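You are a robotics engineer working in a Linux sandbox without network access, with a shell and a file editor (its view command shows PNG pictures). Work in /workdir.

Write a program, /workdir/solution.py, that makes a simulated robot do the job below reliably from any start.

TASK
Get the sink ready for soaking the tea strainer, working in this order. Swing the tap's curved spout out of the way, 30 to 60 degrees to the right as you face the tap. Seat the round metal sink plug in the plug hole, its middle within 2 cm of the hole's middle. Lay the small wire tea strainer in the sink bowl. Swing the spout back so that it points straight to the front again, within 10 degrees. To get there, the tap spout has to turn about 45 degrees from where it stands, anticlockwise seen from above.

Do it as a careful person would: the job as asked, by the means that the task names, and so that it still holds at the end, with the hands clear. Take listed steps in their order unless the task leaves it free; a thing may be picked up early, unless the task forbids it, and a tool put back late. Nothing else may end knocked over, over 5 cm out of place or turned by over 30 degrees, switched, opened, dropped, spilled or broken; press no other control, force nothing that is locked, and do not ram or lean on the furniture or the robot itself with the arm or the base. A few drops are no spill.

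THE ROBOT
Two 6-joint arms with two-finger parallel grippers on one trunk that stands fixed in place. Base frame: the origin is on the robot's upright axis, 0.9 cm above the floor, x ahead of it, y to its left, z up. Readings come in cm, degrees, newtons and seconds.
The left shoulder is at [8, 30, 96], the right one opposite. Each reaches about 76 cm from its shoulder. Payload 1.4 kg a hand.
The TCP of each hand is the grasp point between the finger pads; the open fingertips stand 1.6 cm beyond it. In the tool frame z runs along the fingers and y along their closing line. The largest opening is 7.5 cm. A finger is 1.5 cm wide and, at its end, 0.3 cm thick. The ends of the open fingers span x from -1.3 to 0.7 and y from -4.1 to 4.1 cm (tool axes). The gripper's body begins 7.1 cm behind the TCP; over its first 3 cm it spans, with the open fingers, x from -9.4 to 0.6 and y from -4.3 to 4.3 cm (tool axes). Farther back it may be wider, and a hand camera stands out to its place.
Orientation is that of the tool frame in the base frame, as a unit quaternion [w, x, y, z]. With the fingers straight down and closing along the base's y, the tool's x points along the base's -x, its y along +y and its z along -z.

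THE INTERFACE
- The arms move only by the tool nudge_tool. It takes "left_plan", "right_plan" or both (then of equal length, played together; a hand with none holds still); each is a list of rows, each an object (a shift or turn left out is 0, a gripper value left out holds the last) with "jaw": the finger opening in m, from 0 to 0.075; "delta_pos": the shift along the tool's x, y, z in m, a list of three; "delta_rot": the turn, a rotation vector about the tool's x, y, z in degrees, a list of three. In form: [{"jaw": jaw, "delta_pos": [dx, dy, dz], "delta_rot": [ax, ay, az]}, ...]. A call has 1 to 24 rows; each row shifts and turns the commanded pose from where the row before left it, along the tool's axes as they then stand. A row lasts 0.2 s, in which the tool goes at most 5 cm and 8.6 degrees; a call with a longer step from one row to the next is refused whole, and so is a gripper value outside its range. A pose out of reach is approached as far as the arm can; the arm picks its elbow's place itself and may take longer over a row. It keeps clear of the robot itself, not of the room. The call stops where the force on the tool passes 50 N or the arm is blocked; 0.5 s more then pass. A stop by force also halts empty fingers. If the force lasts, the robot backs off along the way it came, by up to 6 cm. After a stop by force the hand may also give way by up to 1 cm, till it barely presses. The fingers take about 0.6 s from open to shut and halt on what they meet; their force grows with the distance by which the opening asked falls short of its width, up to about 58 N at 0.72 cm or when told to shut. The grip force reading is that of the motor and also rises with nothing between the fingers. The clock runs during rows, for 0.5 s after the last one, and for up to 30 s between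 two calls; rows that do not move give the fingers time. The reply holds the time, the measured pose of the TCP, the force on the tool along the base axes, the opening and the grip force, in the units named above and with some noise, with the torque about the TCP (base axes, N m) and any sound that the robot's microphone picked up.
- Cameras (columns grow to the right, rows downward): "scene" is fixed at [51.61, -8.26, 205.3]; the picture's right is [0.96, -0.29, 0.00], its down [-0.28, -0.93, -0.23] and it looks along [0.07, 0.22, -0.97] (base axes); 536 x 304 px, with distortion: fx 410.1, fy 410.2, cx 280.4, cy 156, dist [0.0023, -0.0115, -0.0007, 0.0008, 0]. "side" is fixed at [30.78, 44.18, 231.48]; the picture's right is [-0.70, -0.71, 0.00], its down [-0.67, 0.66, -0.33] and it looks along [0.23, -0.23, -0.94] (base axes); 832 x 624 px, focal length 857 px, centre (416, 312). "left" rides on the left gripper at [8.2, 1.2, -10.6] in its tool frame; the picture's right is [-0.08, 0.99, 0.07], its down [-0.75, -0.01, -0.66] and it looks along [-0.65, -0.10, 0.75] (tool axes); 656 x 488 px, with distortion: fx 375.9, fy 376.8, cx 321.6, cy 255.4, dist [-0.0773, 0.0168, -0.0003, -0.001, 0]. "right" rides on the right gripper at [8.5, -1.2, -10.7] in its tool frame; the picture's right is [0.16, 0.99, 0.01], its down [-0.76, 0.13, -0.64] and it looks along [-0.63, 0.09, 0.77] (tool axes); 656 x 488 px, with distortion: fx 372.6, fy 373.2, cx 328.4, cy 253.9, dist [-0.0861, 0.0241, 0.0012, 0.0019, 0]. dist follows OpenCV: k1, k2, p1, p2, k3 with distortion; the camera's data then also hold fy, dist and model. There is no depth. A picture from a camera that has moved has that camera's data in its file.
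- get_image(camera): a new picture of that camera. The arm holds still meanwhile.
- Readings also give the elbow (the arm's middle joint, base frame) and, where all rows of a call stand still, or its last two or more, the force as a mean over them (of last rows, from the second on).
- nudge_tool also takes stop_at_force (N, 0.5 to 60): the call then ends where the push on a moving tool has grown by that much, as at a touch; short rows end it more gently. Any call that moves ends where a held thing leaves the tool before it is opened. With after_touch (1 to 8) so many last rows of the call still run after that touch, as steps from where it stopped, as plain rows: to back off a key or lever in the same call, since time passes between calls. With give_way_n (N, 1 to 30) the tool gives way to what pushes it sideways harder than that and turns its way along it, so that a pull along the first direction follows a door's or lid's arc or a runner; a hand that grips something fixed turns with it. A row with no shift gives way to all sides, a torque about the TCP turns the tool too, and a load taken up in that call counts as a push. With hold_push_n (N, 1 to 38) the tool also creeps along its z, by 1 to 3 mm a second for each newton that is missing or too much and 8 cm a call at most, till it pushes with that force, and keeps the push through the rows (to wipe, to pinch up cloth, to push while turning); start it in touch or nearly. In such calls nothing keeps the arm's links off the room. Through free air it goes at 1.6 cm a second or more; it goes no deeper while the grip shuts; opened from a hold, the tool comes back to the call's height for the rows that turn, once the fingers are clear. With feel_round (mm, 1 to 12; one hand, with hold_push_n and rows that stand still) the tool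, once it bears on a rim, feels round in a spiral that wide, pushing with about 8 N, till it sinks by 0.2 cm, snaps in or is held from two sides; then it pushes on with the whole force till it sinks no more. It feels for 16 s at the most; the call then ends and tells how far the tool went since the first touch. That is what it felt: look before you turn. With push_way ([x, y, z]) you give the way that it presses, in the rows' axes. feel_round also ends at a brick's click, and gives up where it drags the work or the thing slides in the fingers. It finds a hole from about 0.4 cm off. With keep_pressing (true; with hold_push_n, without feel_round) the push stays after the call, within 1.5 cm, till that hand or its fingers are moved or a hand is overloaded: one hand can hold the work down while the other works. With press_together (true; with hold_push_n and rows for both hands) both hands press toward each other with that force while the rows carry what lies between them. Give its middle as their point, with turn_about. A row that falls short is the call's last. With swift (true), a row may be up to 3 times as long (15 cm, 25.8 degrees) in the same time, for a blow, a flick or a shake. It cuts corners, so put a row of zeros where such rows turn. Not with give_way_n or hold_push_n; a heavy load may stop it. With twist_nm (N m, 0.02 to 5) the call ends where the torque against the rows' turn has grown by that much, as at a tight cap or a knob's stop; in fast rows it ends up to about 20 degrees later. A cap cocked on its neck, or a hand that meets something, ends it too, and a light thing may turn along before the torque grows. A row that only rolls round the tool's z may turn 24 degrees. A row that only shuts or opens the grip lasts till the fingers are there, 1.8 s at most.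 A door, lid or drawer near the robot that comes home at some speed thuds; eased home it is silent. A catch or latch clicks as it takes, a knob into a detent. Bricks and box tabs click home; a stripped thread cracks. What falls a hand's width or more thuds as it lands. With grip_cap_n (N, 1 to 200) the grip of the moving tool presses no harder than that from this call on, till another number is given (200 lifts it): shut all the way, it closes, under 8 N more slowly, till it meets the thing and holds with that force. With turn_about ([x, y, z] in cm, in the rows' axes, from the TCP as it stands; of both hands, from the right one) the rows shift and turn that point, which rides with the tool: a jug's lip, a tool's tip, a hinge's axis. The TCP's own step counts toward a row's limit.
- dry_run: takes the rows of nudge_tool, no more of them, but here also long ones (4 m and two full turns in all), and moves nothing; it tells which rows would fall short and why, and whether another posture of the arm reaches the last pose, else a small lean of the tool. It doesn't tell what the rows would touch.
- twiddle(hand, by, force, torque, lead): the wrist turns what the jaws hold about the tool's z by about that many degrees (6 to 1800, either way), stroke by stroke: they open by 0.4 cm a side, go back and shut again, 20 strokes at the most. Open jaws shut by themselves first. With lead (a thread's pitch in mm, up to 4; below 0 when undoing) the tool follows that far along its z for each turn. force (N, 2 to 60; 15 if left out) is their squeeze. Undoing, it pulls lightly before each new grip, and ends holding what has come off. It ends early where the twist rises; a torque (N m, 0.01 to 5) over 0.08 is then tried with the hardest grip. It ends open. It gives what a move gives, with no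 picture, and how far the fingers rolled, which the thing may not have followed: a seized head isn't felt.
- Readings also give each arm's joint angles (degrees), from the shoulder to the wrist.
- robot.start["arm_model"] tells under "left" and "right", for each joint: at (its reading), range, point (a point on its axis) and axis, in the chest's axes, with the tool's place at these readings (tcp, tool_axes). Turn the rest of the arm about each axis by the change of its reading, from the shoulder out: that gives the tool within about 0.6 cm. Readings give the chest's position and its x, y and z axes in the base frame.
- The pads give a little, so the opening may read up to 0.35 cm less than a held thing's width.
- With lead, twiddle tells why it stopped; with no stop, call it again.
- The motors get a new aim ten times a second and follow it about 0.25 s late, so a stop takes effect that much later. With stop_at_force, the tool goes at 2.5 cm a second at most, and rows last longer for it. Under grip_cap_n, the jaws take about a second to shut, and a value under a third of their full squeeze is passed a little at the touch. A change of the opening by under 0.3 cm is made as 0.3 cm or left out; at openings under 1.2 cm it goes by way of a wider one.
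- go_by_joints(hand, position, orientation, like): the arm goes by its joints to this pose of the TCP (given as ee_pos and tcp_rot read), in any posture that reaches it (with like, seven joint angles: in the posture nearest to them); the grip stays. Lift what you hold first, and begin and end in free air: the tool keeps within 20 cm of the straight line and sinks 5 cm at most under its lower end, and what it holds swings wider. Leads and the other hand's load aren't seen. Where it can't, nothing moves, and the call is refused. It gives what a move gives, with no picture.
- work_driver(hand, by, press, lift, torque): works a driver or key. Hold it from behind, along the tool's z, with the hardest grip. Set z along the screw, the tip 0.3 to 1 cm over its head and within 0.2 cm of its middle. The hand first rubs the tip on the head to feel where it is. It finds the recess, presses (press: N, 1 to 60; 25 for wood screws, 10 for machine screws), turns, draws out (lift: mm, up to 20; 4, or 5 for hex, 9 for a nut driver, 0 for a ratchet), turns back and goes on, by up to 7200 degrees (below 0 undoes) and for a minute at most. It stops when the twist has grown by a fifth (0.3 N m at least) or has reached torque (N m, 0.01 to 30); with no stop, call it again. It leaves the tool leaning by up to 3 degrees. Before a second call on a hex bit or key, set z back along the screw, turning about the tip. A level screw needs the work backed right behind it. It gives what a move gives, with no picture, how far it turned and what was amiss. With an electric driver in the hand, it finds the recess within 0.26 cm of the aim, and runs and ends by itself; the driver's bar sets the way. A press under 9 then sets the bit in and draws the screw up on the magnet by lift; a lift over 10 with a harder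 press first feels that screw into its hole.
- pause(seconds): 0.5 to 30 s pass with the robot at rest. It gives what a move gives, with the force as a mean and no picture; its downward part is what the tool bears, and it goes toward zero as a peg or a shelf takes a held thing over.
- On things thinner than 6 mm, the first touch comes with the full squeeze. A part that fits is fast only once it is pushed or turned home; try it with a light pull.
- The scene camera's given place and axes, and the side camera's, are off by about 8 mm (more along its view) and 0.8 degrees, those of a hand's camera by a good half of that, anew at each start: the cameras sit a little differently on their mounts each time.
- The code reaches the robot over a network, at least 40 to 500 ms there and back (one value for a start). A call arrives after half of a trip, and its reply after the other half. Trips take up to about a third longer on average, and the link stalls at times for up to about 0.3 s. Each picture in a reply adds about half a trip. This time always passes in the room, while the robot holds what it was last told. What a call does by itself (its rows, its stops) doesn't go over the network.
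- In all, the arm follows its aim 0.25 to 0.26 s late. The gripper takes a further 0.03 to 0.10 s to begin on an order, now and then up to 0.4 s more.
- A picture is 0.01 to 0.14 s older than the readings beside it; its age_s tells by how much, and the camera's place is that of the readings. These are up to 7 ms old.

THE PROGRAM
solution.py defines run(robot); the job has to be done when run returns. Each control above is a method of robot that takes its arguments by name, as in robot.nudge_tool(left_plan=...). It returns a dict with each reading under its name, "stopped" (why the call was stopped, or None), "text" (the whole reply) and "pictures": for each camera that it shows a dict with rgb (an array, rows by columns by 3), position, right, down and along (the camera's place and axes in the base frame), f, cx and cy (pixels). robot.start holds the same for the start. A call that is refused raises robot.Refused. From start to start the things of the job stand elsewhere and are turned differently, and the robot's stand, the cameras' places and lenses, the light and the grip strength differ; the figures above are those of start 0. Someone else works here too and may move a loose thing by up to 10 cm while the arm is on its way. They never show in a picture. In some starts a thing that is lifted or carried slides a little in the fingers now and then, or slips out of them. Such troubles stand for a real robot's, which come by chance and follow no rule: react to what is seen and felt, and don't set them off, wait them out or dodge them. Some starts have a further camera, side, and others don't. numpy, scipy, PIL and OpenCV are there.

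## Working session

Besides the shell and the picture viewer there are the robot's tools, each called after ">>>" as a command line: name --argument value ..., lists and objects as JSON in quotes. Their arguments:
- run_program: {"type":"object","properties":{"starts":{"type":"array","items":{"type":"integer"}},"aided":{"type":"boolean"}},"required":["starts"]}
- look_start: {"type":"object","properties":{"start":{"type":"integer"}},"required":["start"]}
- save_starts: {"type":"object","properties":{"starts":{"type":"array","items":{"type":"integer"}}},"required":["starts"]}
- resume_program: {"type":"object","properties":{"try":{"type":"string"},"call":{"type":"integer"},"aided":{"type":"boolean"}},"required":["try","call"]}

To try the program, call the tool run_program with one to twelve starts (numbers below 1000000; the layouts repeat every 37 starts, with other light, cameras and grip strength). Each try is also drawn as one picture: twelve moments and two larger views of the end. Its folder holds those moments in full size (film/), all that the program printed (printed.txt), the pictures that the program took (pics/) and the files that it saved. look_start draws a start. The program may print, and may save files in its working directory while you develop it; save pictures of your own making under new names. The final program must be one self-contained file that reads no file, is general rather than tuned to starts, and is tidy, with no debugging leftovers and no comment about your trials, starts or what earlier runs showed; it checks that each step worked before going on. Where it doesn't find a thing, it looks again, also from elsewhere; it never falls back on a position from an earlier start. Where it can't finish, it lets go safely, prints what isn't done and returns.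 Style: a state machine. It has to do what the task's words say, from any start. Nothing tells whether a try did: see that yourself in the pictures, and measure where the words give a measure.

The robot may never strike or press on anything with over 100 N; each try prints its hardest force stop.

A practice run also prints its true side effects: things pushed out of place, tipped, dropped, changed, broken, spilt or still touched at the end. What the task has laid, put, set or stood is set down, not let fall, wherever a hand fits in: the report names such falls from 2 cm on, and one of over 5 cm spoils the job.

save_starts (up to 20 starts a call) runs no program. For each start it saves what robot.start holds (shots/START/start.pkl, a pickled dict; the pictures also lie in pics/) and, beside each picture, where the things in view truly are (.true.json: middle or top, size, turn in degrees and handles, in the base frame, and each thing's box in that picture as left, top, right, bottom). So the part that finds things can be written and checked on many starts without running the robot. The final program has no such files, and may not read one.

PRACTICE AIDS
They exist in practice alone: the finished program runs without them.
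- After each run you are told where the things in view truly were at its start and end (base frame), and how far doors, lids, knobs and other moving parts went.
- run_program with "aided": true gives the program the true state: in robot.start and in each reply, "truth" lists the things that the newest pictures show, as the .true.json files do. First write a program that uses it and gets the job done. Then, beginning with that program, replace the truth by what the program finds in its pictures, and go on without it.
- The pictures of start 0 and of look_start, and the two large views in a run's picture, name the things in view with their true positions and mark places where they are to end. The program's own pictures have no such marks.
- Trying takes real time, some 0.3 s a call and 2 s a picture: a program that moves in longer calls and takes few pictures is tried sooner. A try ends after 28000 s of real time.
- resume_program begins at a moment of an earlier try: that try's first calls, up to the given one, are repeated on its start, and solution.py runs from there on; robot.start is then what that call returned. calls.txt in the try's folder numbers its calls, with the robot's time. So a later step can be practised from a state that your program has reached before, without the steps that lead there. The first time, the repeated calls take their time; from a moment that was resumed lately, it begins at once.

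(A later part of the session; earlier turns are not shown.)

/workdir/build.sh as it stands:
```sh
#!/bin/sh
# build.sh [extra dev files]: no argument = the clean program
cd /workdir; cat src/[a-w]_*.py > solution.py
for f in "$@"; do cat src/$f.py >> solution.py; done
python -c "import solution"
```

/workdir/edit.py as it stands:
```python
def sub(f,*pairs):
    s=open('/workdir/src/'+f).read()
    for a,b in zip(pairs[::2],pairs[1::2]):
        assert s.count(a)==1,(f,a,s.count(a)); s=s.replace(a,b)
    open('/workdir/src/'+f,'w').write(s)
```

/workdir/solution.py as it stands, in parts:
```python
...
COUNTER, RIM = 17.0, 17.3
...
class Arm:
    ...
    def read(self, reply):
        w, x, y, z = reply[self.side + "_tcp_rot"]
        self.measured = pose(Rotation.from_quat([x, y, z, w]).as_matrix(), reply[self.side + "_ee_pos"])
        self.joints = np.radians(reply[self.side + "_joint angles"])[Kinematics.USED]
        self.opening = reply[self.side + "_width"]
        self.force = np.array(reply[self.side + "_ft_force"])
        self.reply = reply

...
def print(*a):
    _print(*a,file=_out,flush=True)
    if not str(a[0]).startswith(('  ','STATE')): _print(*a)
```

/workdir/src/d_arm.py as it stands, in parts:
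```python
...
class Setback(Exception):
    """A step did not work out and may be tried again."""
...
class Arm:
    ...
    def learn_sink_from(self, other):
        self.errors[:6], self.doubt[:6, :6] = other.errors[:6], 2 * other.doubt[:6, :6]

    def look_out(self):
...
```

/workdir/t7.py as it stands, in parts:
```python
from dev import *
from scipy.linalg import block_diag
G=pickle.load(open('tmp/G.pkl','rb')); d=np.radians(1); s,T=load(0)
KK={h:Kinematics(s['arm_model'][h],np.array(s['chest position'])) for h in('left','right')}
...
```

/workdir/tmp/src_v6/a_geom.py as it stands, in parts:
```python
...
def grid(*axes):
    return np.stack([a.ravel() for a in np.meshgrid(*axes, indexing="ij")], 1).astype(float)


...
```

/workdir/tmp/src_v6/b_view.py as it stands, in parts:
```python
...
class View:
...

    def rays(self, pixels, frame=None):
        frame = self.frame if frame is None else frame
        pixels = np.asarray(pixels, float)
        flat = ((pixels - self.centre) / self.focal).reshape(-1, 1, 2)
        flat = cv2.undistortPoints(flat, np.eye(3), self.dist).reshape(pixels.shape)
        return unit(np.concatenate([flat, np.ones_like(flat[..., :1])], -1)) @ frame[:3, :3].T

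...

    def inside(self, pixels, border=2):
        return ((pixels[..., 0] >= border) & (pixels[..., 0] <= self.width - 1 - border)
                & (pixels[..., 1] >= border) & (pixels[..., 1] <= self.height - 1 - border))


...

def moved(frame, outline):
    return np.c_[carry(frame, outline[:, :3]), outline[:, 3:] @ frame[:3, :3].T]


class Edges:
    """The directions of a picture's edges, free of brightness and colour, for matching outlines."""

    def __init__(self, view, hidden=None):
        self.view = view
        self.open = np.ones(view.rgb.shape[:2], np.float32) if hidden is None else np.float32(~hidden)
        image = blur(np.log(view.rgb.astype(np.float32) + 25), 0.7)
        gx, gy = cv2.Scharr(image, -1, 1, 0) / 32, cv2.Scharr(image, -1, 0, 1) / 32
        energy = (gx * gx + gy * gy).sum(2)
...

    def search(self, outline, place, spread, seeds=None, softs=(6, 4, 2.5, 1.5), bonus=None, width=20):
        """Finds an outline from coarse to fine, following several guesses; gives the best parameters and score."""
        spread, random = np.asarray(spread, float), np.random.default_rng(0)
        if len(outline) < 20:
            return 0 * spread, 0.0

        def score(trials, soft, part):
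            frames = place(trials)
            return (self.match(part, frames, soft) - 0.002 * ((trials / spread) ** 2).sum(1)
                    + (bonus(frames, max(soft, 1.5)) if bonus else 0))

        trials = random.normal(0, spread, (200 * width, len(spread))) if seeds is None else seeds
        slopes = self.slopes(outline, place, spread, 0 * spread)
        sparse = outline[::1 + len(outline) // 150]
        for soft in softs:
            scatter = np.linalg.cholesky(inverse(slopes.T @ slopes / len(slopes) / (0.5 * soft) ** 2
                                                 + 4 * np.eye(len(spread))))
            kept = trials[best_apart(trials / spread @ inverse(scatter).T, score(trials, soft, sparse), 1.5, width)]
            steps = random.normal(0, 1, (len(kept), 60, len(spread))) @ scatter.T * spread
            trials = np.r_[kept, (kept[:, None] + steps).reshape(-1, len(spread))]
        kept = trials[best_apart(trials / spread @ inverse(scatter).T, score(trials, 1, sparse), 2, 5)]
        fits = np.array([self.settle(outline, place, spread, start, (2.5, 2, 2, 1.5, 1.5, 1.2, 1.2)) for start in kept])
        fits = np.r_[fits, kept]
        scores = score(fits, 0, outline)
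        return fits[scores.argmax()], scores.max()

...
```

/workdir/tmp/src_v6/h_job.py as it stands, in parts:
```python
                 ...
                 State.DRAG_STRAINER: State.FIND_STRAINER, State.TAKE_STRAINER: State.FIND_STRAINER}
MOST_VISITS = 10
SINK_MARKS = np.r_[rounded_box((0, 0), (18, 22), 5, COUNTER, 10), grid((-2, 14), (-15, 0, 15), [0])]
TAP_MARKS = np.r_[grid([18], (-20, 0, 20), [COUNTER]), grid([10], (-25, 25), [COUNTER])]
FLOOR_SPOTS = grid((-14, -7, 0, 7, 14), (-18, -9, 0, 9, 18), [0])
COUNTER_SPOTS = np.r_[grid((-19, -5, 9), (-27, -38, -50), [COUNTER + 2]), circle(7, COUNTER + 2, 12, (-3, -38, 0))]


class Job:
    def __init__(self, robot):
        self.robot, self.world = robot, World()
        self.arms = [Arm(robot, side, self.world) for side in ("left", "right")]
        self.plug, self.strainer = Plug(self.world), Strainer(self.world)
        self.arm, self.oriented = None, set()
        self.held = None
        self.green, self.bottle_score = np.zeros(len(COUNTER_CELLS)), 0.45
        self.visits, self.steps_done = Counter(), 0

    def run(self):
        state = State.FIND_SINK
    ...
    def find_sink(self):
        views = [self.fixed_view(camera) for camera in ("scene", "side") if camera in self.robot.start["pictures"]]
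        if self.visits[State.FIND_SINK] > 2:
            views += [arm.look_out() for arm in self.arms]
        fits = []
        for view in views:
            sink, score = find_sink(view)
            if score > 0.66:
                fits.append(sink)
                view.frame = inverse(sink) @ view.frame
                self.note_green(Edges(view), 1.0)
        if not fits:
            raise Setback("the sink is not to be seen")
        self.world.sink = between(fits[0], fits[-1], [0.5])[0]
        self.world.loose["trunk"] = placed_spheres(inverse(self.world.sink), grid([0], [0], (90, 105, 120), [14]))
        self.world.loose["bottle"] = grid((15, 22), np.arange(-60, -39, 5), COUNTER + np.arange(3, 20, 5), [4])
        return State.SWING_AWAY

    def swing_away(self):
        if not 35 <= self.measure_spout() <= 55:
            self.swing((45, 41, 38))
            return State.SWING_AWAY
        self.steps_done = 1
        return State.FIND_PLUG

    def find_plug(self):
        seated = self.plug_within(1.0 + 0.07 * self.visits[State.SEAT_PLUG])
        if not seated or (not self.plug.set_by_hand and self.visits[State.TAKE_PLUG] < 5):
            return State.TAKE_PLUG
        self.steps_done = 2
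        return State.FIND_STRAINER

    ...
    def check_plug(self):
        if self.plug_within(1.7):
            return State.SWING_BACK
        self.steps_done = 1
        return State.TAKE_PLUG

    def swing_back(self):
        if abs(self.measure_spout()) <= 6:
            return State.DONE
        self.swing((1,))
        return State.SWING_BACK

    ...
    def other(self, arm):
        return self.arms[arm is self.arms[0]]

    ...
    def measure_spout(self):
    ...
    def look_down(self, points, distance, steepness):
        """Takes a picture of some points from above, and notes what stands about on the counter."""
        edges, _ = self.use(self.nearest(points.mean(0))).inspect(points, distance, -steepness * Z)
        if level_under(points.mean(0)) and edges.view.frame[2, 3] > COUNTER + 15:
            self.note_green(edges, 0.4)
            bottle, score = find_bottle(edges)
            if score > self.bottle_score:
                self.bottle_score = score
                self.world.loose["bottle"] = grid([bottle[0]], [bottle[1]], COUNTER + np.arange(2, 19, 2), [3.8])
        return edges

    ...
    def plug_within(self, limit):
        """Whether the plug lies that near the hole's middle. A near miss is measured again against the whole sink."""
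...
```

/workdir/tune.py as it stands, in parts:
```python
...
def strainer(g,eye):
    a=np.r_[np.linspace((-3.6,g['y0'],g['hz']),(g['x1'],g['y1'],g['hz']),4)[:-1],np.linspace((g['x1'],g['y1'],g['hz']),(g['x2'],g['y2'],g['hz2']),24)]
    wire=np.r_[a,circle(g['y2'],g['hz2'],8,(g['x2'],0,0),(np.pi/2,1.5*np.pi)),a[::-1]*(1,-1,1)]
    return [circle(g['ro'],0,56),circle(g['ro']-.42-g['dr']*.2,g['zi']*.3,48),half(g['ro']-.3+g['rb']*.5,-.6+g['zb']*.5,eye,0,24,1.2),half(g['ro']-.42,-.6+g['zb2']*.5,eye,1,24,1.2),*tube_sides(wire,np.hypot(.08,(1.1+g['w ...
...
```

```bash
cd /workdir && cat src/a_geom.py; ./build.sh; awk 'length>120' solution.py; python - <<'EOF'
import ast,re
s=open('/workdir/solution.py').read()
t=ast.parse(s)
names=set()
for n in ast.walk(t):
    if isinstance(n,(ast.FunctionDef,ast.ClassDef)): names.add(n.name)
    if isinstance(n,ast.Name) and isinstance(n.ctx,ast.Store): names.add(n.id)
    if isinstance(n,ast.Attribute) and isinstance(n.ctx,ast.Store): names.add(n.attr)
    if isinstance(n,ast.alias): names.add(n.asname or n.name)
    if isinstance(n,ast.arg): names.add(n.arg)
loads={}
for n in ast.walk(t):
    if isinstance(n,ast.Name) and isinstance(n.ctx,ast.Load): loads[n.id]=loads.get(n.id,0)+1
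    if isinstance(n,ast.Attribute) and isinstance(n.ctx,ast.Load): loads[n.attr]=loads.get(n.attr,0)+1
print([n for n in sorted(names) if n not in loads])
EOF
python -m pyflakes solution.py 2>&1 | head
```

```text
from collections import Counter
from dataclasses import dataclass
from enum import Enum, auto
from itertools import chain

import cv2
import numpy as np
from scipy import ndimage
from scipy.sparse import csgraph
from scipy.spatial import KDTree
from scipy.spatial.transform import Rotation


# ---------------------------------------------------------------- geometry (cm, radians)

def unit(v):
    v = np.asarray(v, float)
    return v / np.maximum(np.linalg.norm(v, axis=-1, keepdims=True), 1e-12)


def turn(axis, angle):
    """Rotation matrices about one axis, for one angle or many."""
    return Rotation.from_rotvec(np.multiply.outer(angle, unit(axis))).as_matrix()


def pose(rot=np.eye(3), pos=(0, 0, 0)):
    rot, pos = np.asarray(rot, float), np.asarray(pos, float)
    out = np.zeros(np.broadcast_shapes(rot.shape[:-2], pos.shape[:-1]) + (4, 4))
    out[..., :3, :3], out[..., :3, 3], out[..., 3, 3] = rot, pos, 1
    return out


def inverse(frame):
    return np.linalg.inv(frame)


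def carry(frame, points):
    return np.asarray(points, float) @ frame[:3, :3].T + frame[:3, 3]


def shifted(frame, by):
    return pose(frame[..., :3, :3], frame[..., :3, 3] + np.asarray(by, float))


def rotvec(rot):
    return Rotation.from_matrix(rot).as_rotvec()


def small_pose(six):
    return pose(Rotation.from_rotvec(six[..., 3:]).as_matrix(), six[..., :3])


def twist(first, last):
    """The shift and the rotation vector that lead from one pose to another, along the outer axes."""
    swing = last[..., :3, :3] @ np.swapaxes(first[..., :3, :3], -1, -2)
    return np.concatenate([(last - first)[..., :3, 3], rotvec(swing)], -1)


def between(first, last, shares):
    """Poses on the straight way from one pose to another."""
    shares = np.asarray(shares, float)[:, None]
    swing = rotvec(first[:3, :3].T @ last[:3, :3])
    rots = first[:3, :3] @ Rotation.from_rotvec(shares * swing).as_matrix()
    return pose(rots, first[:3, 3] + shares * (last[:3, 3] - first[:3, 3]))


def gap(first, last):
    """Distance (cm) and angle (degrees) between two poses."""
    far, angle = np.linalg.norm(twist(first, last).reshape(2, 3), axis=1)
    return far, np.degrees(angle)


def resampled(rows, marks, wanted):
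    """Rows that belong to rising marks, interpolated at the wanted marks."""
    return np.stack([np.interp(wanted, marks, column) for column in rows.T], 1)


def grid(*axes):
    return np.stack([a.ravel() for a in np.meshgrid(*axes, indexing="ij")], 1).astype(float)


X, Y, Z = np.eye(3)


def level_pose(x, y, z, yaw):
    return pose(turn(Z, yaw), np.stack(np.broadcast_arrays(x, y, z), -1))


def attitude(yaw, pitch, lean=0.0):
    """Tool rotations: the fingers pitched out from straight down toward yaw, their closing line leaned off level."""
    return turn(Z, yaw) @ turn(Y, -pitch) @ np.diag([-1.0, 1, -1]) @ turn(X, lean)


def bearing(direction):
    return np.arctan2(direction[..., 1], direction[..., 0])


def pitched(tools, outward, angle):
    """Tool poses with the fingers pitched farther out toward a direction."""
    return pose(turn(np.cross(outward, Z), angle) @ tools[..., :3, :3], tools[..., :3, 3])


def backed(tools, back, up):
    """Tool poses drawn back along the fingers and raised."""
    return shifted(tools, up * Z - back * tools[..., :3, 2])


def drawn_out(tool, back, up):
    """The same, but within the plane of the pads, so that they pass on both sides of what lies between them."""
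    return shifted(backed(tool, back, up), -up * tool[2, 1] * tool[:3, 1])


class Kinematics:
    """One arm: a yaw, three pitches, a wrist yaw and a roll, read from the robot's own arm model."""

    USED = [0, 1, 3, 4, 5, 6]

    def __init__(self, model, chest):
        self.at = np.radians(model["at"])[self.USED]
        self.limits = np.radians(model["range"])[self.USED]
        self.axes = unit(np.array(model["axis"])[self.USED])
        self.points = np.array(model["point"])[self.USED] + chest
        tool_rot = Rotation.from_matrix(np.array(model["tool_axes"]).T).as_matrix()
        self.tool = pose(tool_rot, np.array(model["tcp"]) + chest)
        foot, shoulder, elbow, wrist, yaw_point, roll_point = self.points
        centre = roll_point + self.axes[5] * ((yaw_point - roll_point) @ self.axes[5])
        self.foot = foot
        self.centre_in_tool = carry(inverse(self.tool), centre)
        ahead = np.cross(self.axes[1], Z)
        self.heading = np.arctan2(ahead[1], ahead[0])
        self.shoulder = np.array([(shoulder - foot) @ ahead, shoulder[2]])
        spans = np.array([elbow - shoulder, wrist - elbow, centre - wrist])
        self.lengths = np.hypot(spans @ ahead, spans[:, 2])
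        self.pitches = np.arctan2(spans @ ahead, spans[:, 2]) % (2 * np.pi)
        self.limits[2, 0] = self.at[2] - (self.pitches[1] - self.pitches[0]) + 0.03

    def links(self, joints):
        """How each link has moved from the model's posture: (postures, 6, 4, 4)."""
        joints = np.atleast_2d(joints)
        frames, frame = [], np.eye(4)
        for k in range(6):
            rot = turn(self.axes[k], joints[:, k] - self.at[k])
            frame = frame @ pose(rot, self.points[k] - rot @ self.points[k])
            frames.append(frame)
        return np.stack(frames, 1)

    def forward(self, joints):
        return self.links(joints)[:, 5] @ self.tool

    def solve(self, tools):
        """Elbow-up joints for tool poses, and whether the arm is long enough for them."""
        tools = tools.reshape(-1, 4, 4)
        rot = tools[:, :3, :3]
        centre = rot @ self.centre_in_tool + tools[:, :3, 3]
        ahead = unit((centre - self.foot) * [1, 1, 0])
        hand = np.arctan2((rot[:, :, 2] * ahead).sum(1), rot[:, 2, 2])
        upper, fore, last = self.lengths
        out = ((centre - self.foot) * ahead).sum(1) - self.shoulder[0] - last * np.sin(hand)
        up = centre[:, 2] - self.shoulder[1] - last * np.cos(hand)
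        span = np.hypot(out, up)
        bend = np.arccos(np.clip((span ** 2 - upper ** 2 - fore ** 2) / (2 * upper * fore), -1, 1))
        first = np.arctan2(out, up) - np.arctan2(fore * np.sin(bend), upper + fore * np.cos(bend))
        pitches = np.stack([first, first + bend, hand], 1) - self.pitches
        change = np.zeros((len(tools), 6))
        change[:, 0] = (np.arctan2(ahead[:, 1], ahead[:, 0]) - self.heading) * self.axes[0, 2]
        change[:, 1:4] = np.diff(pitches, axis=1, prepend=0)
        arm = turn(self.axes[0], change[:, 0]) @ turn(self.axes[1], pitches[:, 2])
        rest = arm.transpose(0, 2, 1) @ rot @ self.tool[:3, :3].T
        for k, probe in ((4, self.axes[5]), (5, self.axes[4])):
            moved = rest @ probe
            change[:, k] = np.arctan2(moved @ np.cross(self.axes[k], probe), moved @ probe)
            rest = turn(self.axes[k], -change[:, k]) @ rest
        middle = self.limits.mean(1)
        joints = (self.at + change - middle + np.pi) % (2 * np.pi) - np.pi + middle
        return joints, span < upper + fore

    def effects(self, joints):
        """How fast the TCP shifts and turns with each joint: (postures, 6, joints)."""
        tools = self.forward(joints)
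        return np.stack([twist(tools, self.forward(joints + step)) for step in 1e-4 * np.eye(6)], -1) / 1e-4

    def room(self, joints):
        return np.minimum(joints - self.limits[:, 0], self.limits[:, 1] - joints).min(-1)
['_', '__init__', 'check_plug', 'drag_plug', 'drag_strainer', 'lay_strainer', 'on_level', 'seat_plug', 'swing_away', 'swing_back', 'take_plug', 'take_strainer']
python3.13: No module named pyflakes
```

```bash
cd /workdir && cat > /tmp/e.py <<'EOF'
from edit import sub
import re
s=open('src/b_view.py').read()
a=s.index('    def rays(self'); b=s.index('    def inside(self')
s=s[:a]+s[b:]
a=s.index('def moved('); b=s.index('class Edges')
s=s[:a]+s[b:]
open('src/b_view.py','w').write(s)
sub('b_view.py','spread, seeds=None, softs','spread, softs',' if seeds is None else seeds','')
sub('a_geom.py','from collections import Counter\n','''"""Gets the sink ready for soaking the tea strainer.

A state machine (Job) swings the spout away, seats the plug, lays the strainer in the bowl and swings the spout back,
and looks at the outcome of each step before it goes on. Things are found by matching their outlines to the edges in
the pictures; the sink's outline in the same pictures tells each hand where it truly is.
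"""

from collections import Counter
''','from scipy.sparse import csgraph','from scipy.linalg import block_diag\nfrom scipy.sparse import csgraph')
sub('d_arm.py','''        self.errors[:6], self.doubt[:6, :6] = other.errors[:6], 2 * other.doubt[:6, :6]
''','''        self.errors = np.r_[other.errors[:6], np.zeros(12)]
        self.doubt = block_diag(2 * other.doubt[:6, :6], np.diag(self.DOUBT[6:] ** 2))
''')
sub('h_job.py','''MOST_VISITS = 10
''','''MOST_VISITS = 10
SPOUT_AWAY, SPOUT_FRONT = (35, 55), 6
PLUG_SEATED, PLUG_STILL_SEATED = 1.0, 1.7
''','''COUNTER_SPOTS = np.r_''','''COUNTER_BACK = grid((15, 22), np.arange(-60, -39, 5), COUNTER + np.arange(3, 20, 5), [4])
COUNTER_SPOTS = np.r_''',
'''        self.world.loose["bottle"] = grid((15, 22), np.arange(-60, -39, 5), COUNTER + np.arange(3, 20, 5), [4])
''','''        self.world.loose["tall things"] = COUNTER_BACK
''','''                self.world.loose["bottle"] = grid([bottle[0]], [bottle[1]], COUNTER + np.arange(2, 19, 2), [3.8])''',
'''                self.world.loose["tall things"] = grid(bottle[:1], bottle[1:2], COUNTER + np.arange(2, 19, 2), [3.8])''',
'if not 35 <= self.measure_spout() <= 55:','if not SPOUT_AWAY[0] <= self.measure_spout() <= SPOUT_AWAY[1]:',
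'self.plug_within(1.0 + 0.07','self.plug_within(PLUG_SEATED + 0.07','self.plug_within(1.7)','self.plug_within(PLUG_STILL_SEATED)',
'abs(self.measure_spout()) <= 6','abs(self.measure_spout()) <= SPOUT_FRONT',
'''class Job:
''','''class Job:
    """Each state has a method of its name that returns the next state; after a setback, it is looked at or tried anew."""

''')
sub('h_job.py','''"""Each state has a method of its name that returns the next state; after a setback, it is looked at or tried anew."""''',
'''"""The state machine. Each state is the method of its name, which returns the next state or raises a Setback."""''')
EOF
PYTHONPATH=. python /tmp/e.py && ./build.sh && awk 'length>120' solution.py; wc solution.py; cp solution.py tmp/clean_040.py
```

```text
 1663  9742 82351 solution.py
```

>>> run_program --starts '[3033,3034,3035,3036,3037,3038,3039,3040,3041,3042,3043,3074]'

```text
start 3033: the program ran to its end; ended at 295 s after 102 calls; force stops 0; side effects: none; picture: runs/040_start3033/film.png
truly, at the start (base frame, cm): tap spout middle [77.3, 23.7, 118.0], turned to 0.0 degrees (shut 0.0, open 60.0); plug middle [59.5, 37.4, 75.2], turned 66.0 degrees; kitchen sink plug hole top [64.7, 22.5, 73.8], turned -84.0 degrees; tea strainer middle [64.4, -19.6, 93.2], turned 79.0 degrees; sink bowl inside top [61.7, 22.2, 73.8], turned -84.0 degrees; sponge middle [54.3, -28.4, 92.4]; dish brush middle [62.8, -41.0, 92.8], turned 6.0 degrees; tap lever middle [85.7, 18.6, 98.0], turned to 0.0 degrees (shut 0.0, open 40.0); top sink unit drawer middle [62.5, -56.1, 78.5], slid to 0.0 (shut 0.0, open 47.5); dish cloth middle [59.9, -66.4, 90.9], its own corners [[42.0, -53.3, 90.9], [46.8, -83.2, 90.9], [76.9, -79.0, 90.9], [72.1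, -49.1, 90.9]], 100% lying open
truly, at the end (base frame, cm): tap spout middle [77.4, 23.3, 118.0], turned to 3.2 degrees (shut 0.0, open 60.0); plug middle [63.9, 22.9, 75.2], turned -60.0 degrees; kitchen sink plug hole top [64.7, 22.5, 73.8], turned -84.0 degrees; tea strainer middle [55.0, 19.7, 76.2], turned -94.0 degrees; sink bowl inside top [61.7, 22.2, 73.8], turned -84.0 degrees; sponge middle [54.3, -28.3, 92.4]
truly, parts that move: tap spout turns from 0 (shut) to 60 (open) degrees: 0 at the start, 0 to 46.4 on the way, 3.2 at the end; tap lever turns from 0 (shut) to 40 (open) degrees: 0 at the start, 0 to 0 on the way, 0 at the end; top sink unit drawer slides from 0 (shut) to 475 (open) mm: 0 at the start, 0 to 0 on the way, 0 at the end; left sink unit sink cupboard door turns from 0 (shut) to 94 (open) degrees: 0 at the start, 0 to 0 on the way, 0 at the end
Done.

start 3034: the program ran to its end; ended at 283 s after 93 calls; force stops 0; side effects: none; picture: runs/040_start3034/film.png
truly, at the start (base frame, cm): tap spout middle [77.9, 24.0, 117.3], turned to 0.0 degrees (shut 0.0, open 60.0); plug middle [70.9, 13.2, 74.5], turned -78.0 degrees; kitchen sink plug hole top [65.2, 23.5, 73.1], turned -88.0 degrees; tea strainer middle [64.6, -8.2, 92.5], turned 19.0 degrees; sink bowl inside top [62.2, 23.3, 73.1], turned -88.0 degrees; sponge middle [44.1, -25.6, 91.7]; dish cloth middle [55.4, -65.0, 90.2], its own corners [[38.2, -50.9, 90.2], [41.3, -81.1, 90.2], [71.6, -78.5, 90.2], [68.5, -48.4, 90.2]], 100% lying open; top sink unit drawer middle [58.5, -54.9, 77.8], slid to 0.0 (shut 0.0, open 47.5); dish brush middle [62.7, -38.2, 92.1], turned 24.0 degrees
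truly, at the end (base frame, cm): tap spout middle [78.0, 23.4, 117.3], turned to 4.2 degrees (shut 0.0, open 60.0); plug middle [65.5, 23.4, 74.5], turned -121.0 degrees; kitchen sink plug hole top [65.2, 23.5, 73.1], turned -88.0 degrees; tea strainer middle [56.6, 16.7, 75.5], turned -70.0 degrees; sink bowl inside top [62.2, 23.3, 73.1], turned -88.0 degrees; sponge middle [44.1, -25.6, 91.7]
truly, parts that move: tap spout turns from 0 (shut) to 60 (open) degrees: 0 at the start, -1.1 to 46.9 on the way, 4.2 at the end; top sink unit drawer slides from 0 (shut) to 475 (open) mm: 0 at the start, 0 to 0 on the way, 0 at the end; tap lever turns from 0 (shut) to 40 (open) degrees: 0 at the start, 0 to 0 on the way, 0 at the end; right sink unit sink cupboard door turns from 0 (shut) to 94 (open) degrees: 0 at the start, 0 to 0 on the way, 0 at the end
Done.

start 3035: the program ran to its end; ended at 258 s after 87 calls; force stops 0; side effects: none; picture: runs/040_start3035/film.png
truly, at the start (base frame, cm): tap spout middle [76.9, 15.8, 118.8], turned to 0.0 degrees (shut 0.0, open 60.0); plug middle [49.3, 21.9, 75.9], turned 74.0 degrees; kitchen sink plug hole top [64.2, 16.0, 74.6], turned -91.0 degrees; tea strainer middle [60.3, -27.0, 93.9], turned -76.0 degrees; sink bowl inside top [61.2, 16.0, 74.6], turned -91.0 degrees; sponge middle [44.7, -38.6, 93.2]; dish brush middle [56.0, -47.5, 93.5], turned 0.0 degrees; dish cloth middle [49.3, -71.8, 91.6], its own corners [[33.0, -56.8, 91.6], [34.3, -87.0, 91.7], [64.7, -86.2, 91.6], [63.4, -56.0, 91.6]], 100% lying open; top sink unit drawer middle [53.0, -61.8, 79.2], slid to 0.0 (shut 0.0, open 47.5)
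truly, at the end (base frame, cm): tap spout middle [76.9, 15.3, 118.8], turned to 3.5 degrees (shut 0.0, open 60.0); plug middle [64.4, 16.2, 75.9], turned -124.0 degrees; kitchen sink plug hole top [64.2, 16.0, 74.6], turned -91.0 degrees; tea strainer middle [57.5, 5.3, 76.9], turned -2.0 degrees; sink bowl inside top [61.2, 16.0, 74.6], turned -91.0 degrees; sponge middle [44.7, -38.6, 93.2]
truly, parts that move: tap spout turns from 0 (shut) to 60 (open) degrees: 0 at the start, -0.6 to 45.4 on the way, 3.5 at the end; top sink unit drawer slides from 0 (shut) to 475 (open) mm: 0 at the start, 0 to 0 on the way, 0 at the end; tap lever turns from 0 (shut) to 40 (open) degrees: 0 at the start, 0 to 0 on the way, 0 at the end; left sink unit sink cupboard door turns from 0 (shut) to 94 (open) degrees: 0 at the start, 0 to 0 on the way, 0 at the end; right sink unit sink cupboard door turns from 0 (shut) to 94 (open) degrees: 0 at the start, 0 to 0 on the way, 0 at the end
Done.

start 3036: the program ran to its end; ended at 126 s after 43 calls; force stops 0; side effects: pressed on sink sink bowl1 with the arm or base; picture: runs/040_start3036/film.png
truly, at the start (base frame, cm): tap spout middle [83.5, 25.3, 119.2], turned to 0.0 degrees (shut 0.0, open 60.0); plug middle [74.3, 26.3, 76.3], turned 71.0 degrees; kitchen sink plug hole top [70.8, 26.3, 75.0], turned -95.0 degrees; tea strainer middle [65.7, -11.3, 94.3], turned -34.0 degrees; sink bowl inside top [67.8, 26.6, 75.0], turned -95.0 degrees; dish cloth middle [50.1, -60.2, 92.1], its own corners [[34.8, -44.2, 92.1], [34.2, -74.4, 92.1], [64.5, -75.7, 92.1], [65.2, -45.4, 92.1]], 100% lying open; dish brush middle [52.0, -31.3, 94.0], turned 36.0 degrees; sponge middle [45.7, -17.5,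 93.6]; top sink unit drawer middle [54.5, -50.6, 79.6], slid to 0.0 (shut 0.0, open 47.5)
truly, at the end (base frame, cm): tap spout middle [85.4, 19.4, 119.2], turned to 46.7 degrees (shut 0.0, open 60.0); plug middle [80.1, 23.6, 76.3], turned 68.0 degrees; kitchen sink plug hole top [70.8, 26.3, 75.0], turned -95.0 degrees; tea strainer middle [65.7, -11.3, 94.3], turned -34.0 degrees; sink bowl inside top [67.8, 26.6, 75.0], turned -95.0 degrees; dish cloth middle [50.1, -60.2, 92.1], its own corners [[34.8, -44.2, 92.1], [34.2, -74.4, 92.1], [64.5, -75.7, 92.1], [65.2, -45.4, 92.1]], 100% lying open; dish brush middle [52.0, -31.3, 94.0], turned 36.0 degrees; sponge middle [45.7, -17.5, 93.6]; top sink unit drawer middle [54.5, -50.6, 79.6], slid to 0.0 (shut 0.0, open 47.5)
truly, parts that move: tap spout turns from 0 (shut) to 60 (open) degrees: 0 at the start, 0 to 46.7 on the way, 46.7 at the end; top sink unit drawer slides from 0 (shut) to 475 (open) mm: 0 at the start, 0 to 0 on the way, 0 at the end; tap lever turns from 0 (shut) to 40 (open) degrees: 0 at the start, 0 to 0 on the way, 0 at the end
Setback in take_plug: the plug does not show where it was
Setback in drag_plug: no arm reaches the plug
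Setback in drag_plug: the left arm was stopped: stopped in row 5 (left hand): the arm was blocked (forearm on something outside); the commanded pose is now the measured one
Setback in find_plug: the left arm was stopped: stopped in row 4 (left hand): the arm was blocked (forearm on something outside); the commanded pose is now the measured one
Setback in find_plug: the left arm was stopped: stopped in row 3 (left hand): the arm was blocked (forearm on something outside); the commanded pose is now the measured one
Setback in find_plug: the left arm was stopped: stopped in row 3 (left hand): the arm was blocked (forearm on something outside); the commanded pose is now the measured one
Setback in find_plug: the left arm was stopped: stopped in row 2 (left hand): the arm was blocked (forearm on something outside); the commanded pose is now the measured one
Setback in find_plug: the left arm was stopped: stopped in row 3 (left hand): the arm was blocked (forearm on something outside); the commanded pose is now the measured one
Setback in find_plug: the left arm was stopped: stopped in row 4 (left hand): the arm was blocked (forearm on something outside); the commanded pose is now the measured one
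Setback in find_plug: the left arm was stopped: stopped in row 5 (left hand): the arm was blocked (forearm on something outside); the commanded pose is now the measured one
Not done: seating the plug; laying the strainer in the bowl; swinging the spout back.

start 3037: the program ran to its end; ended at 308 s after 101 calls; force stops 0; side effects: none; picture: runs/040_start3037/film.png
truly, at the start (base frame, cm): tap spout middle [75.1, -56.3, 117.6], turned to 0.0 degrees (shut 0.0, open 60.0); plug middle [79.6, -33.9, 74.7], turned 170.0 degrees; kitchen sink plug hole top [66.7, -46.6, 73.4], turned -139.0 degrees; tea strainer middle [32.2, -72.9, 92.7], turned -98.0 degrees; sink bowl inside top [64.8, -44.4, 73.4], turned -139.0 degrees
truly, at the end (base frame, cm): tap spout middle [75.0, -56.3, 117.6], turned to 0.9 degrees (shut 0.0, open 60.0); plug middle [66.5, -46.6, 74.8], turned 130.0 degrees; kitchen sink plug hole top [66.7, -46.6, 73.4], turned -139.0 degrees; tea strainer middle [58.8, -54.9, 75.8], turned -28.0 degrees; sink bowl inside top [64.8, -44.4, 73.4], turned -139.0 degrees
truly, parts that move: tap spout turns from 0 (shut) to 60 (open) degrees: 0 at the start, -0.9 to 44.9 on the way, 0.9 at the end; tap lever turns from 0 (shut) to 40 (open) degrees: 0 at the start, 0 to 0 on the way, 0 at the end; left sink unit sink cupboard door turns from 0 (shut) to 94 (open) degrees: 0 at the start, 0 to 0 on the way, 0 at the end; top sink unit drawer slides from 0 (shut) to 475 (open) mm: 0 at the start, 0 to 0 on the way, 0 at the end; right sink unit sink cupboard door turns from 0 (shut) to 94 (open) degrees: 0 at the start, 0 to 0 on the way, 0 at the end
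Setback in drag_plug: the plug does not show where it was
Setback in swing_back: the spout is not to be seen
Done.

start 3038: the program ran to its end; ended at 279 s after 84 calls; force stops 0; side effects: none; picture: runs/040_start3038/film.png
truly, at the start (base frame, cm): tap spout middle [81.1, 29.2, 118.2], turned to 0.0 degrees (shut 0.0, open 60.0); plug middle [73.5, 35.3, 75.3], turned -30.0 degrees; kitchen sink plug hole top [68.4, 28.2, 74.0], turned -85.0 degrees; tea strainer middle [68.1, -5.4, 93.3], turned 107.0 degrees; sink bowl inside top [65.5, 27.9, 74.0], turned -85.0 degrees; sponge middle [45.9, -19.7, 92.6]; dish brush middle [67.2, -34.1, 92.9], turned -3.0 degrees; top sink unit drawer middle [65.2, -50.4, 78.6], slid to 0.0 (shut 0.0, open 47.5); tap lever middle [89.4, 24.0, 98.2], turned to 0.0 degrees (shut 0.0, open 40.0)
truly, at the end (base frame, cm): tap spout middle [81.1, 29.2, 118.2], turned to 0.2 degrees (shut 0.0, open 60.0); plug middle [68.2, 27.9, 75.5], turned 6.0 degrees; kitchen sink plug hole top [68.4, 28.2, 74.0], turned -85.0 degrees; tea strainer middle [67.4, 41.5, 76.3], turned -157.0 degrees; sink bowl inside top [65.5, 27.9, 74.0], turned -85.0 degrees; sponge middle [45.9, -19.7, 92.6]
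truly, parts that move: tap spout turns from 0 (shut) to 60 (open) degrees: 0 at the start, -0.2 to 45.7 on the way, 0.2 at the end; top sink unit drawer slides from 0 (shut) to 475 (open) mm: 0 at the start, 0 to 0 on the way, 0 at the end; tap lever turns from 0 (shut) to 40 (open) degrees: 0 at the start, 0 to 0 on the way, 0 at the end
Setback in take_strainer: the strainer does not show where it was
Done.

start 3039: the program ran to its end; ended at 216 s after 75 calls; force stops 0; side effects: none; picture: runs/040_start3039/film.png
truly, at the start (base frame, cm): tap spout middle [40.6, 86.4, 119.0], turned to 0.0 degrees (shut 0.0, open 60.0); plug middle [22.3, 82.3, 76.1], turned -57.0 degrees; kitchen sink plug hole top [32.5, 76.6, 74.8], turned -39.0 degrees; tea strainer middle [50.6, 40.8, 94.2], turned -117.0 degrees; sink bowl inside top [30.6, 74.2, 74.8], turned -39.0 degrees; sponge middle [58.8, 30.8, 93.4]; dish brush middle [69.8, 26.3, 93.8], turned 70.0 degrees
truly, at the end (base frame, cm): tap spout middle [40.7, 86.3, 119.0], turned to 1.2 degrees (shut 0.0, open 60.0); plug middle [32.4, 76.6, 76.3], turned -63.0 degrees; kitchen sink plug hole top [32.5, 76.6, 74.8], turned -39.0 degrees; tea strainer middle [29.1, 66.5, 77.2], turned -29.0 degrees; sink bowl inside top [30.6, 74.2, 74.8], turned -39.0 degrees; sponge middle [58.8, 30.8, 93.4]
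truly, parts that move: tap spout turns from 0 (shut) to 60 (open) degrees: 0 at the start, -0.5 to 44.8 on the way, 1.2 at the end; tap lever turns from 0 (shut) to 40 (open) degrees: 0 at the start, 0 to 0 on the way, 0 at the end; left sink unit sink cupboard door turns from 0 (shut) to 94 (open) degrees: 0 at the start, 0 to 0 on the way, 0 at the end; top sink unit drawer slides from 0 (shut) to 475 (open) mm: 0 at the start, 0 to 0 on the way, 0 at the end; right sink unit sink cupboard door turns from 0 (shut) to 94 (open) degrees: 0 at the start, 0 to 0 on the way, 0 at the end
Done.

start 3040: the program ran to its end; ended at 237 s after 80 calls; force stops 0; side effects: none; picture: runs/040_start3040/film.png
truly, at the start (base frame, cm): tap spout middle [80.2, 17.0, 118.1], turned to 0.0 degrees (shut 0.0, open 60.0); plug middle [65.5, 24.2, 75.2], turned -22.0 degrees; kitchen sink plug hole top [67.5, 17.1, 73.8], turned -91.0 degrees; tea strainer middle [59.6, -26.6, 93.2], turned 100.0 degrees; sink bowl inside top [64.5, 17.1, 73.8], turned -91.0 degrees; sponge middle [42.4, -35.2, 92.5]; dish brush middle [56.9, -47.4, 92.8], turned 8.0 degrees; dish cloth middle [53.3, -70.8, 90.9], its own corners [[36.8, -55.9, 90.9], [38.4, -86.1, 91.0], [68.8, -85.1, 90.9], [67.2, -54.9, 90.9]], 100% lying open; top sink unit drawer middle [56.9, -60.8, 78.5], slid to 0.0 (shut 0.0, open 47.5)
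truly, at the end (base frame, cm): tap spout middle [80.2, 16.5, 118.1], turned to 3.2 degrees (shut 0.0, open 60.0); plug middle [67.5, 17.2, 75.2], turned -82.0 degrees; kitchen sink plug hole top [67.5, 17.1, 73.8], turned -91.0 degrees; tea strainer middle [59.1, 19.6, 76.2], turned -130.0 degrees; sink bowl inside top [64.5, 17.1, 73.8], turned -91.0 degrees; sponge middle [42.4, -35.2, 92.5]
truly, parts that move: tap spout turns from 0 (shut) to 60 (open) degrees: 0 at the start, -0.9 to 44.3 on the way, 3.2 at the end; top sink unit drawer slides from 0 (shut) to 475 (open) mm: 0 at the start, 0 to 0 on the way, 0 at the end; tap lever turns from 0 (shut) to 40 (open) degrees: 0 at the start, 0 to 0 on the way, 0 at the end
Done.

start 3041: the program ran to its end; ended at 244 s after 86 calls; force stops 0; side effects: none; picture: runs/040_start3041/film.png
truly, at the start (base frame, cm): tap spout middle [62.6, 70.2, 117.8], turned to 0.0 degrees (shut 0.0, open 60.0); plug middle [56.4, 59.4, 74.9], turned 174.0 degrees; kitchen sink plug hole top [52.9, 62.0, 73.6], turned -50.0 degrees; tea strainer middle [72.6, 24.2, 93.0], turned 130.0 degrees; sink bowl inside top [50.6, 60.0, 73.6], turned -50.0 degrees; sponge middle [66.7, 13.7, 92.2]
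truly, at the end (base frame, cm): tap spout middle [62.6, 70.1, 117.8], turned to 0.9 degrees (shut 0.0, open 60.0); plug middle [52.9, 61.9, 75.1], turned 155.0 degrees; kitchen sink plug hole top [52.9, 62.0, 73.6], turned -50.0 degrees; tea strainer middle [46.5, 72.0, 76.0], turned -146.0 degrees; sink bowl inside top [50.6, 60.0, 73.6], turned -50.0 degrees
truly, parts that move: tap spout turns from 0 (shut) to 60 (open) degrees: 0 at the start, 0 to 44.1 on the way, 0.9 at the end; tap lever turns from 0 (shut) to 40 (open) degrees: 0 at the start, 0 to 0 on the way, 0 at the end; top sink unit drawer slides from 0 (shut) to 475 (open) mm: 0 at the start, 0 to 0 on the way, 0 at the end
Done.

start 3042: the program ran to its end; ended at 258 s after 82 calls; force stops 0; side effects: none; picture: runs/040_start3042/film.png
truly, at the start (base frame, cm): tap spout middle [77.9, 18.4, 119.2], turned to 0.0 degrees (shut 0.0, open 60.0); plug middle [51.8, 27.3, 76.3], turned 57.0 degrees; kitchen sink plug hole top [65.2, 17.5, 75.0], turned -86.0 degrees; tea strainer middle [54.4, -14.0, 94.3], turned -4.0 degrees; sink bowl inside top [62.2, 17.2, 75.0], turned -86.0 degrees; sponge middle [44.7, -27.8, 93.6]; dish brush middle [56.7, -46.6, 93.9], turned 33.0 degrees; dish cloth middle [58.4, -71.3, 92.0], its own corners [[40.7, -57.8, 92.1], [44.8, -87.8, 92.1], [75.0, -84.3, 92.1], [70.9, -54.3, 92.1]], 100% lying open
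truly, at the end (base frame, cm): tap spout middle [77.9, 17.9, 119.2], turned to 3.5 degrees (shut 0.0, open 60.0); plug middle [65.1, 17.4, 76.5], turned -45.0 degrees; kitchen sink plug hole top [65.2, 17.5, 75.0], turned -86.0 degrees; tea strainer middle [65.2, 5.8, 77.3], turned 26.0 degrees; sink bowl inside top [62.2, 17.2, 75.0], turned -86.0 degrees; sponge middle [44.7, -27.8, 93.6]; dish brush middle [56.7, -46.6, 93.9], turned 33.0 degrees
truly, parts that move: tap spout turns from 0 (shut) to 60 (open) degrees: 0 at the start, -0.2 to 46.7 on the way, 3.5 at the end; tap lever turns from 0 (shut) to 40 (open) degrees: 0 at the start, 0 to 0 on the way, 0 at the end; left sink unit sink cupboard door turns from 0 (shut) to 94 (open) degrees: 0 at the start, 0 to 0 on the way, 0 at the end
Done.

start 3043: the program ran to its end; ended at 440 s after 132 calls; force stops 0; side effects: sink sink drain1 plug stands propped on something; picture: runs/040_start3043/film.png
truly, at the start (base frame, cm): tap spout middle [79.8, 24.1, 118.7], turned to 0.0 degrees (shut 0.0, open 60.0); plug middle [75.7, 32.0, 75.8], turned -153.0 degrees; kitchen sink plug hole top [67.1, 24.7, 74.5], turned -93.0 degrees; tea strainer middle [60.2, -13.9, 93.8], turned -52.0 degrees; sink bowl inside top [64.1, 24.9, 74.5], turned -93.0 degrees; sponge middle [39.7, -23.4, 93.1]; dish cloth middle [49.3, -62.5, 91.5], its own corners [[33.4, -46.9, 91.5], [33.8, -77.2, 91.6], [64.2, -77.4, 91.5], [63.8, -47.2, 91.5]], 100% lying open; dish brush middle [56.6, -34.8, 93.4], turned -2.0 degrees; top sink unit drawer middle [53.3, -52.7, 79.1], slid to 0.0 (shut 0.0, open 47.5)
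truly, at the end (base frame, cm): tap spout middle [79.8, 24.3, 118.7], turned to -1.5 degrees (shut 0.0, open 60.0); plug middle [67.3, 24.4, 76.1], turned -163.0 degrees; kitchen sink plug hole top [67.1, 24.7, 74.5], turned -93.0 degrees; tea strainer middle [56.7, 32.8, 76.8], turned 28.0 degrees; sink bowl inside top [64.1, 24.9, 74.5], turned -93.0 degrees; sponge middle [39.7, -23.4, 93.1]; dish brush middle [56.6, -34.8, 93.4], turned -2.0 degrees
truly, parts that move: tap spout turns from 0 (shut) to 60 (open) degrees: 0 at the start, -3.2 to 45 on the way, -1.5 at the end; top sink unit drawer slides from 0 (shut) to 475 (open) mm: 0 at the start, 0 to 0 on the way, 0 at the end; tap lever turns from 0 (shut) to 40 (open) degrees: 0 at the start, 0 to 0 on the way, 0 at the end; left sink unit sink cupboard door turns from 0 (shut) to 94 (open) degrees: 0 at the start, 0 to 0 on the way, 0 at the end
Setback in take_strainer: the fingers missed the strainer
Setback in find_strainer: the strainer is not to be seen
Setback in take_strainer: the strainer does not show where it was
Done.

start 3074: the program ran to its end; ended at 247 s after 88 calls; force stops 0; side effects: none; picture: runs/040_start3074/film.png
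truly, at the start (base frame, cm): tap spout middle [75.1, -56.3, 117.6], turned to 0.0 degrees (shut 0.0, open 60.0); plug middle [79.6, -33.9, 74.7], turned 170.0 degrees; kitchen sink plug hole top [66.7, -46.6, 73.4], turned -139.0 degrees; tea strainer middle [32.2, -72.9, 92.7], turned -98.0 degrees; sink bowl inside top [64.8, -44.4, 73.4], turned -139.0 degrees; sponge middle [16.8, -68.8, 92.0]; dish brush middle [10.2, -81.0, 92.4], turned -55.0 degrees; washing-up liquid bottle middle [35.2, -88.0, 100.3], turned 172.0 degrees; bottle cap middle [35.2, -88.0, 109.7], turned 172.0 degrees
truly, at the end (base frame, cm): tap spout middle [74.9, -56.4, 117.6], turned to 2.0 degrees (shut 0.0, open 60.0); plug middle [66.5, -46.7, 74.8], turned 173.0 degrees; kitchen sink plug hole top [66.7, -46.6, 73.4], turned -139.0 degrees; tea strainer middle [58.1, -54.9, 75.8], turned -49.0 degrees; sink bowl inside top [64.8, -44.4, 73.4], turned -139.0 degrees
truly, parts that move: tap spout turns from 0 (shut) to 60 (open) degrees: 0 at the start, -1.7 to 44.5 on the way, 2 at the end; tap lever turns from 0 (shut) to 40 (open) degrees: 0 at the start, 0 to 0 on the way, 0 at the end; left sink unit sink cupboard door turns from 0 (shut) to 94 (open) degrees: 0 at the start, 0 to 0 on the way, 0 at the end; right sink unit sink cupboard door turns from 0 (shut) to 94 (open) degrees: 0 at the start, 0 to 0 on the way, 0 at the end
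Done.
```

```bash
cd /workdir; ./build.sh x_dev; echo ok; cat runs/040_start3036/calls.txt | tail -25 | cut -c1-200
```

```text
ok
19 56.8 s get_image
20 62.3 s nudge_tool
21 62.6 s get_image
22 67.5 s nudge_tool
23 67.9 s get_image
24 74.3 s nudge_tool
25 74.7 s get_image
26 82.2 s nudge_tool
27 82.6 s get_image
28 86.5 s nudge_tool
29 89.1 s nudge_tool
30 89.5 s get_image
31 92.6 s nudge_tool
32 95.9 s nudge_tool
33 97.7 s nudge_tool
34 99.6 s nudge_tool
35 101.4 s nudge_tool
36 104.5 s nudge_tool
37 108.0 s nudge_tool
38 109.7 s nudge_tool
39 111.5 s nudge_tool
40 114.5 s nudge_tool
41 118.0 s nudge_tool
42 123.8 s nudge_tool
43 125.5 s nudge_tool
```

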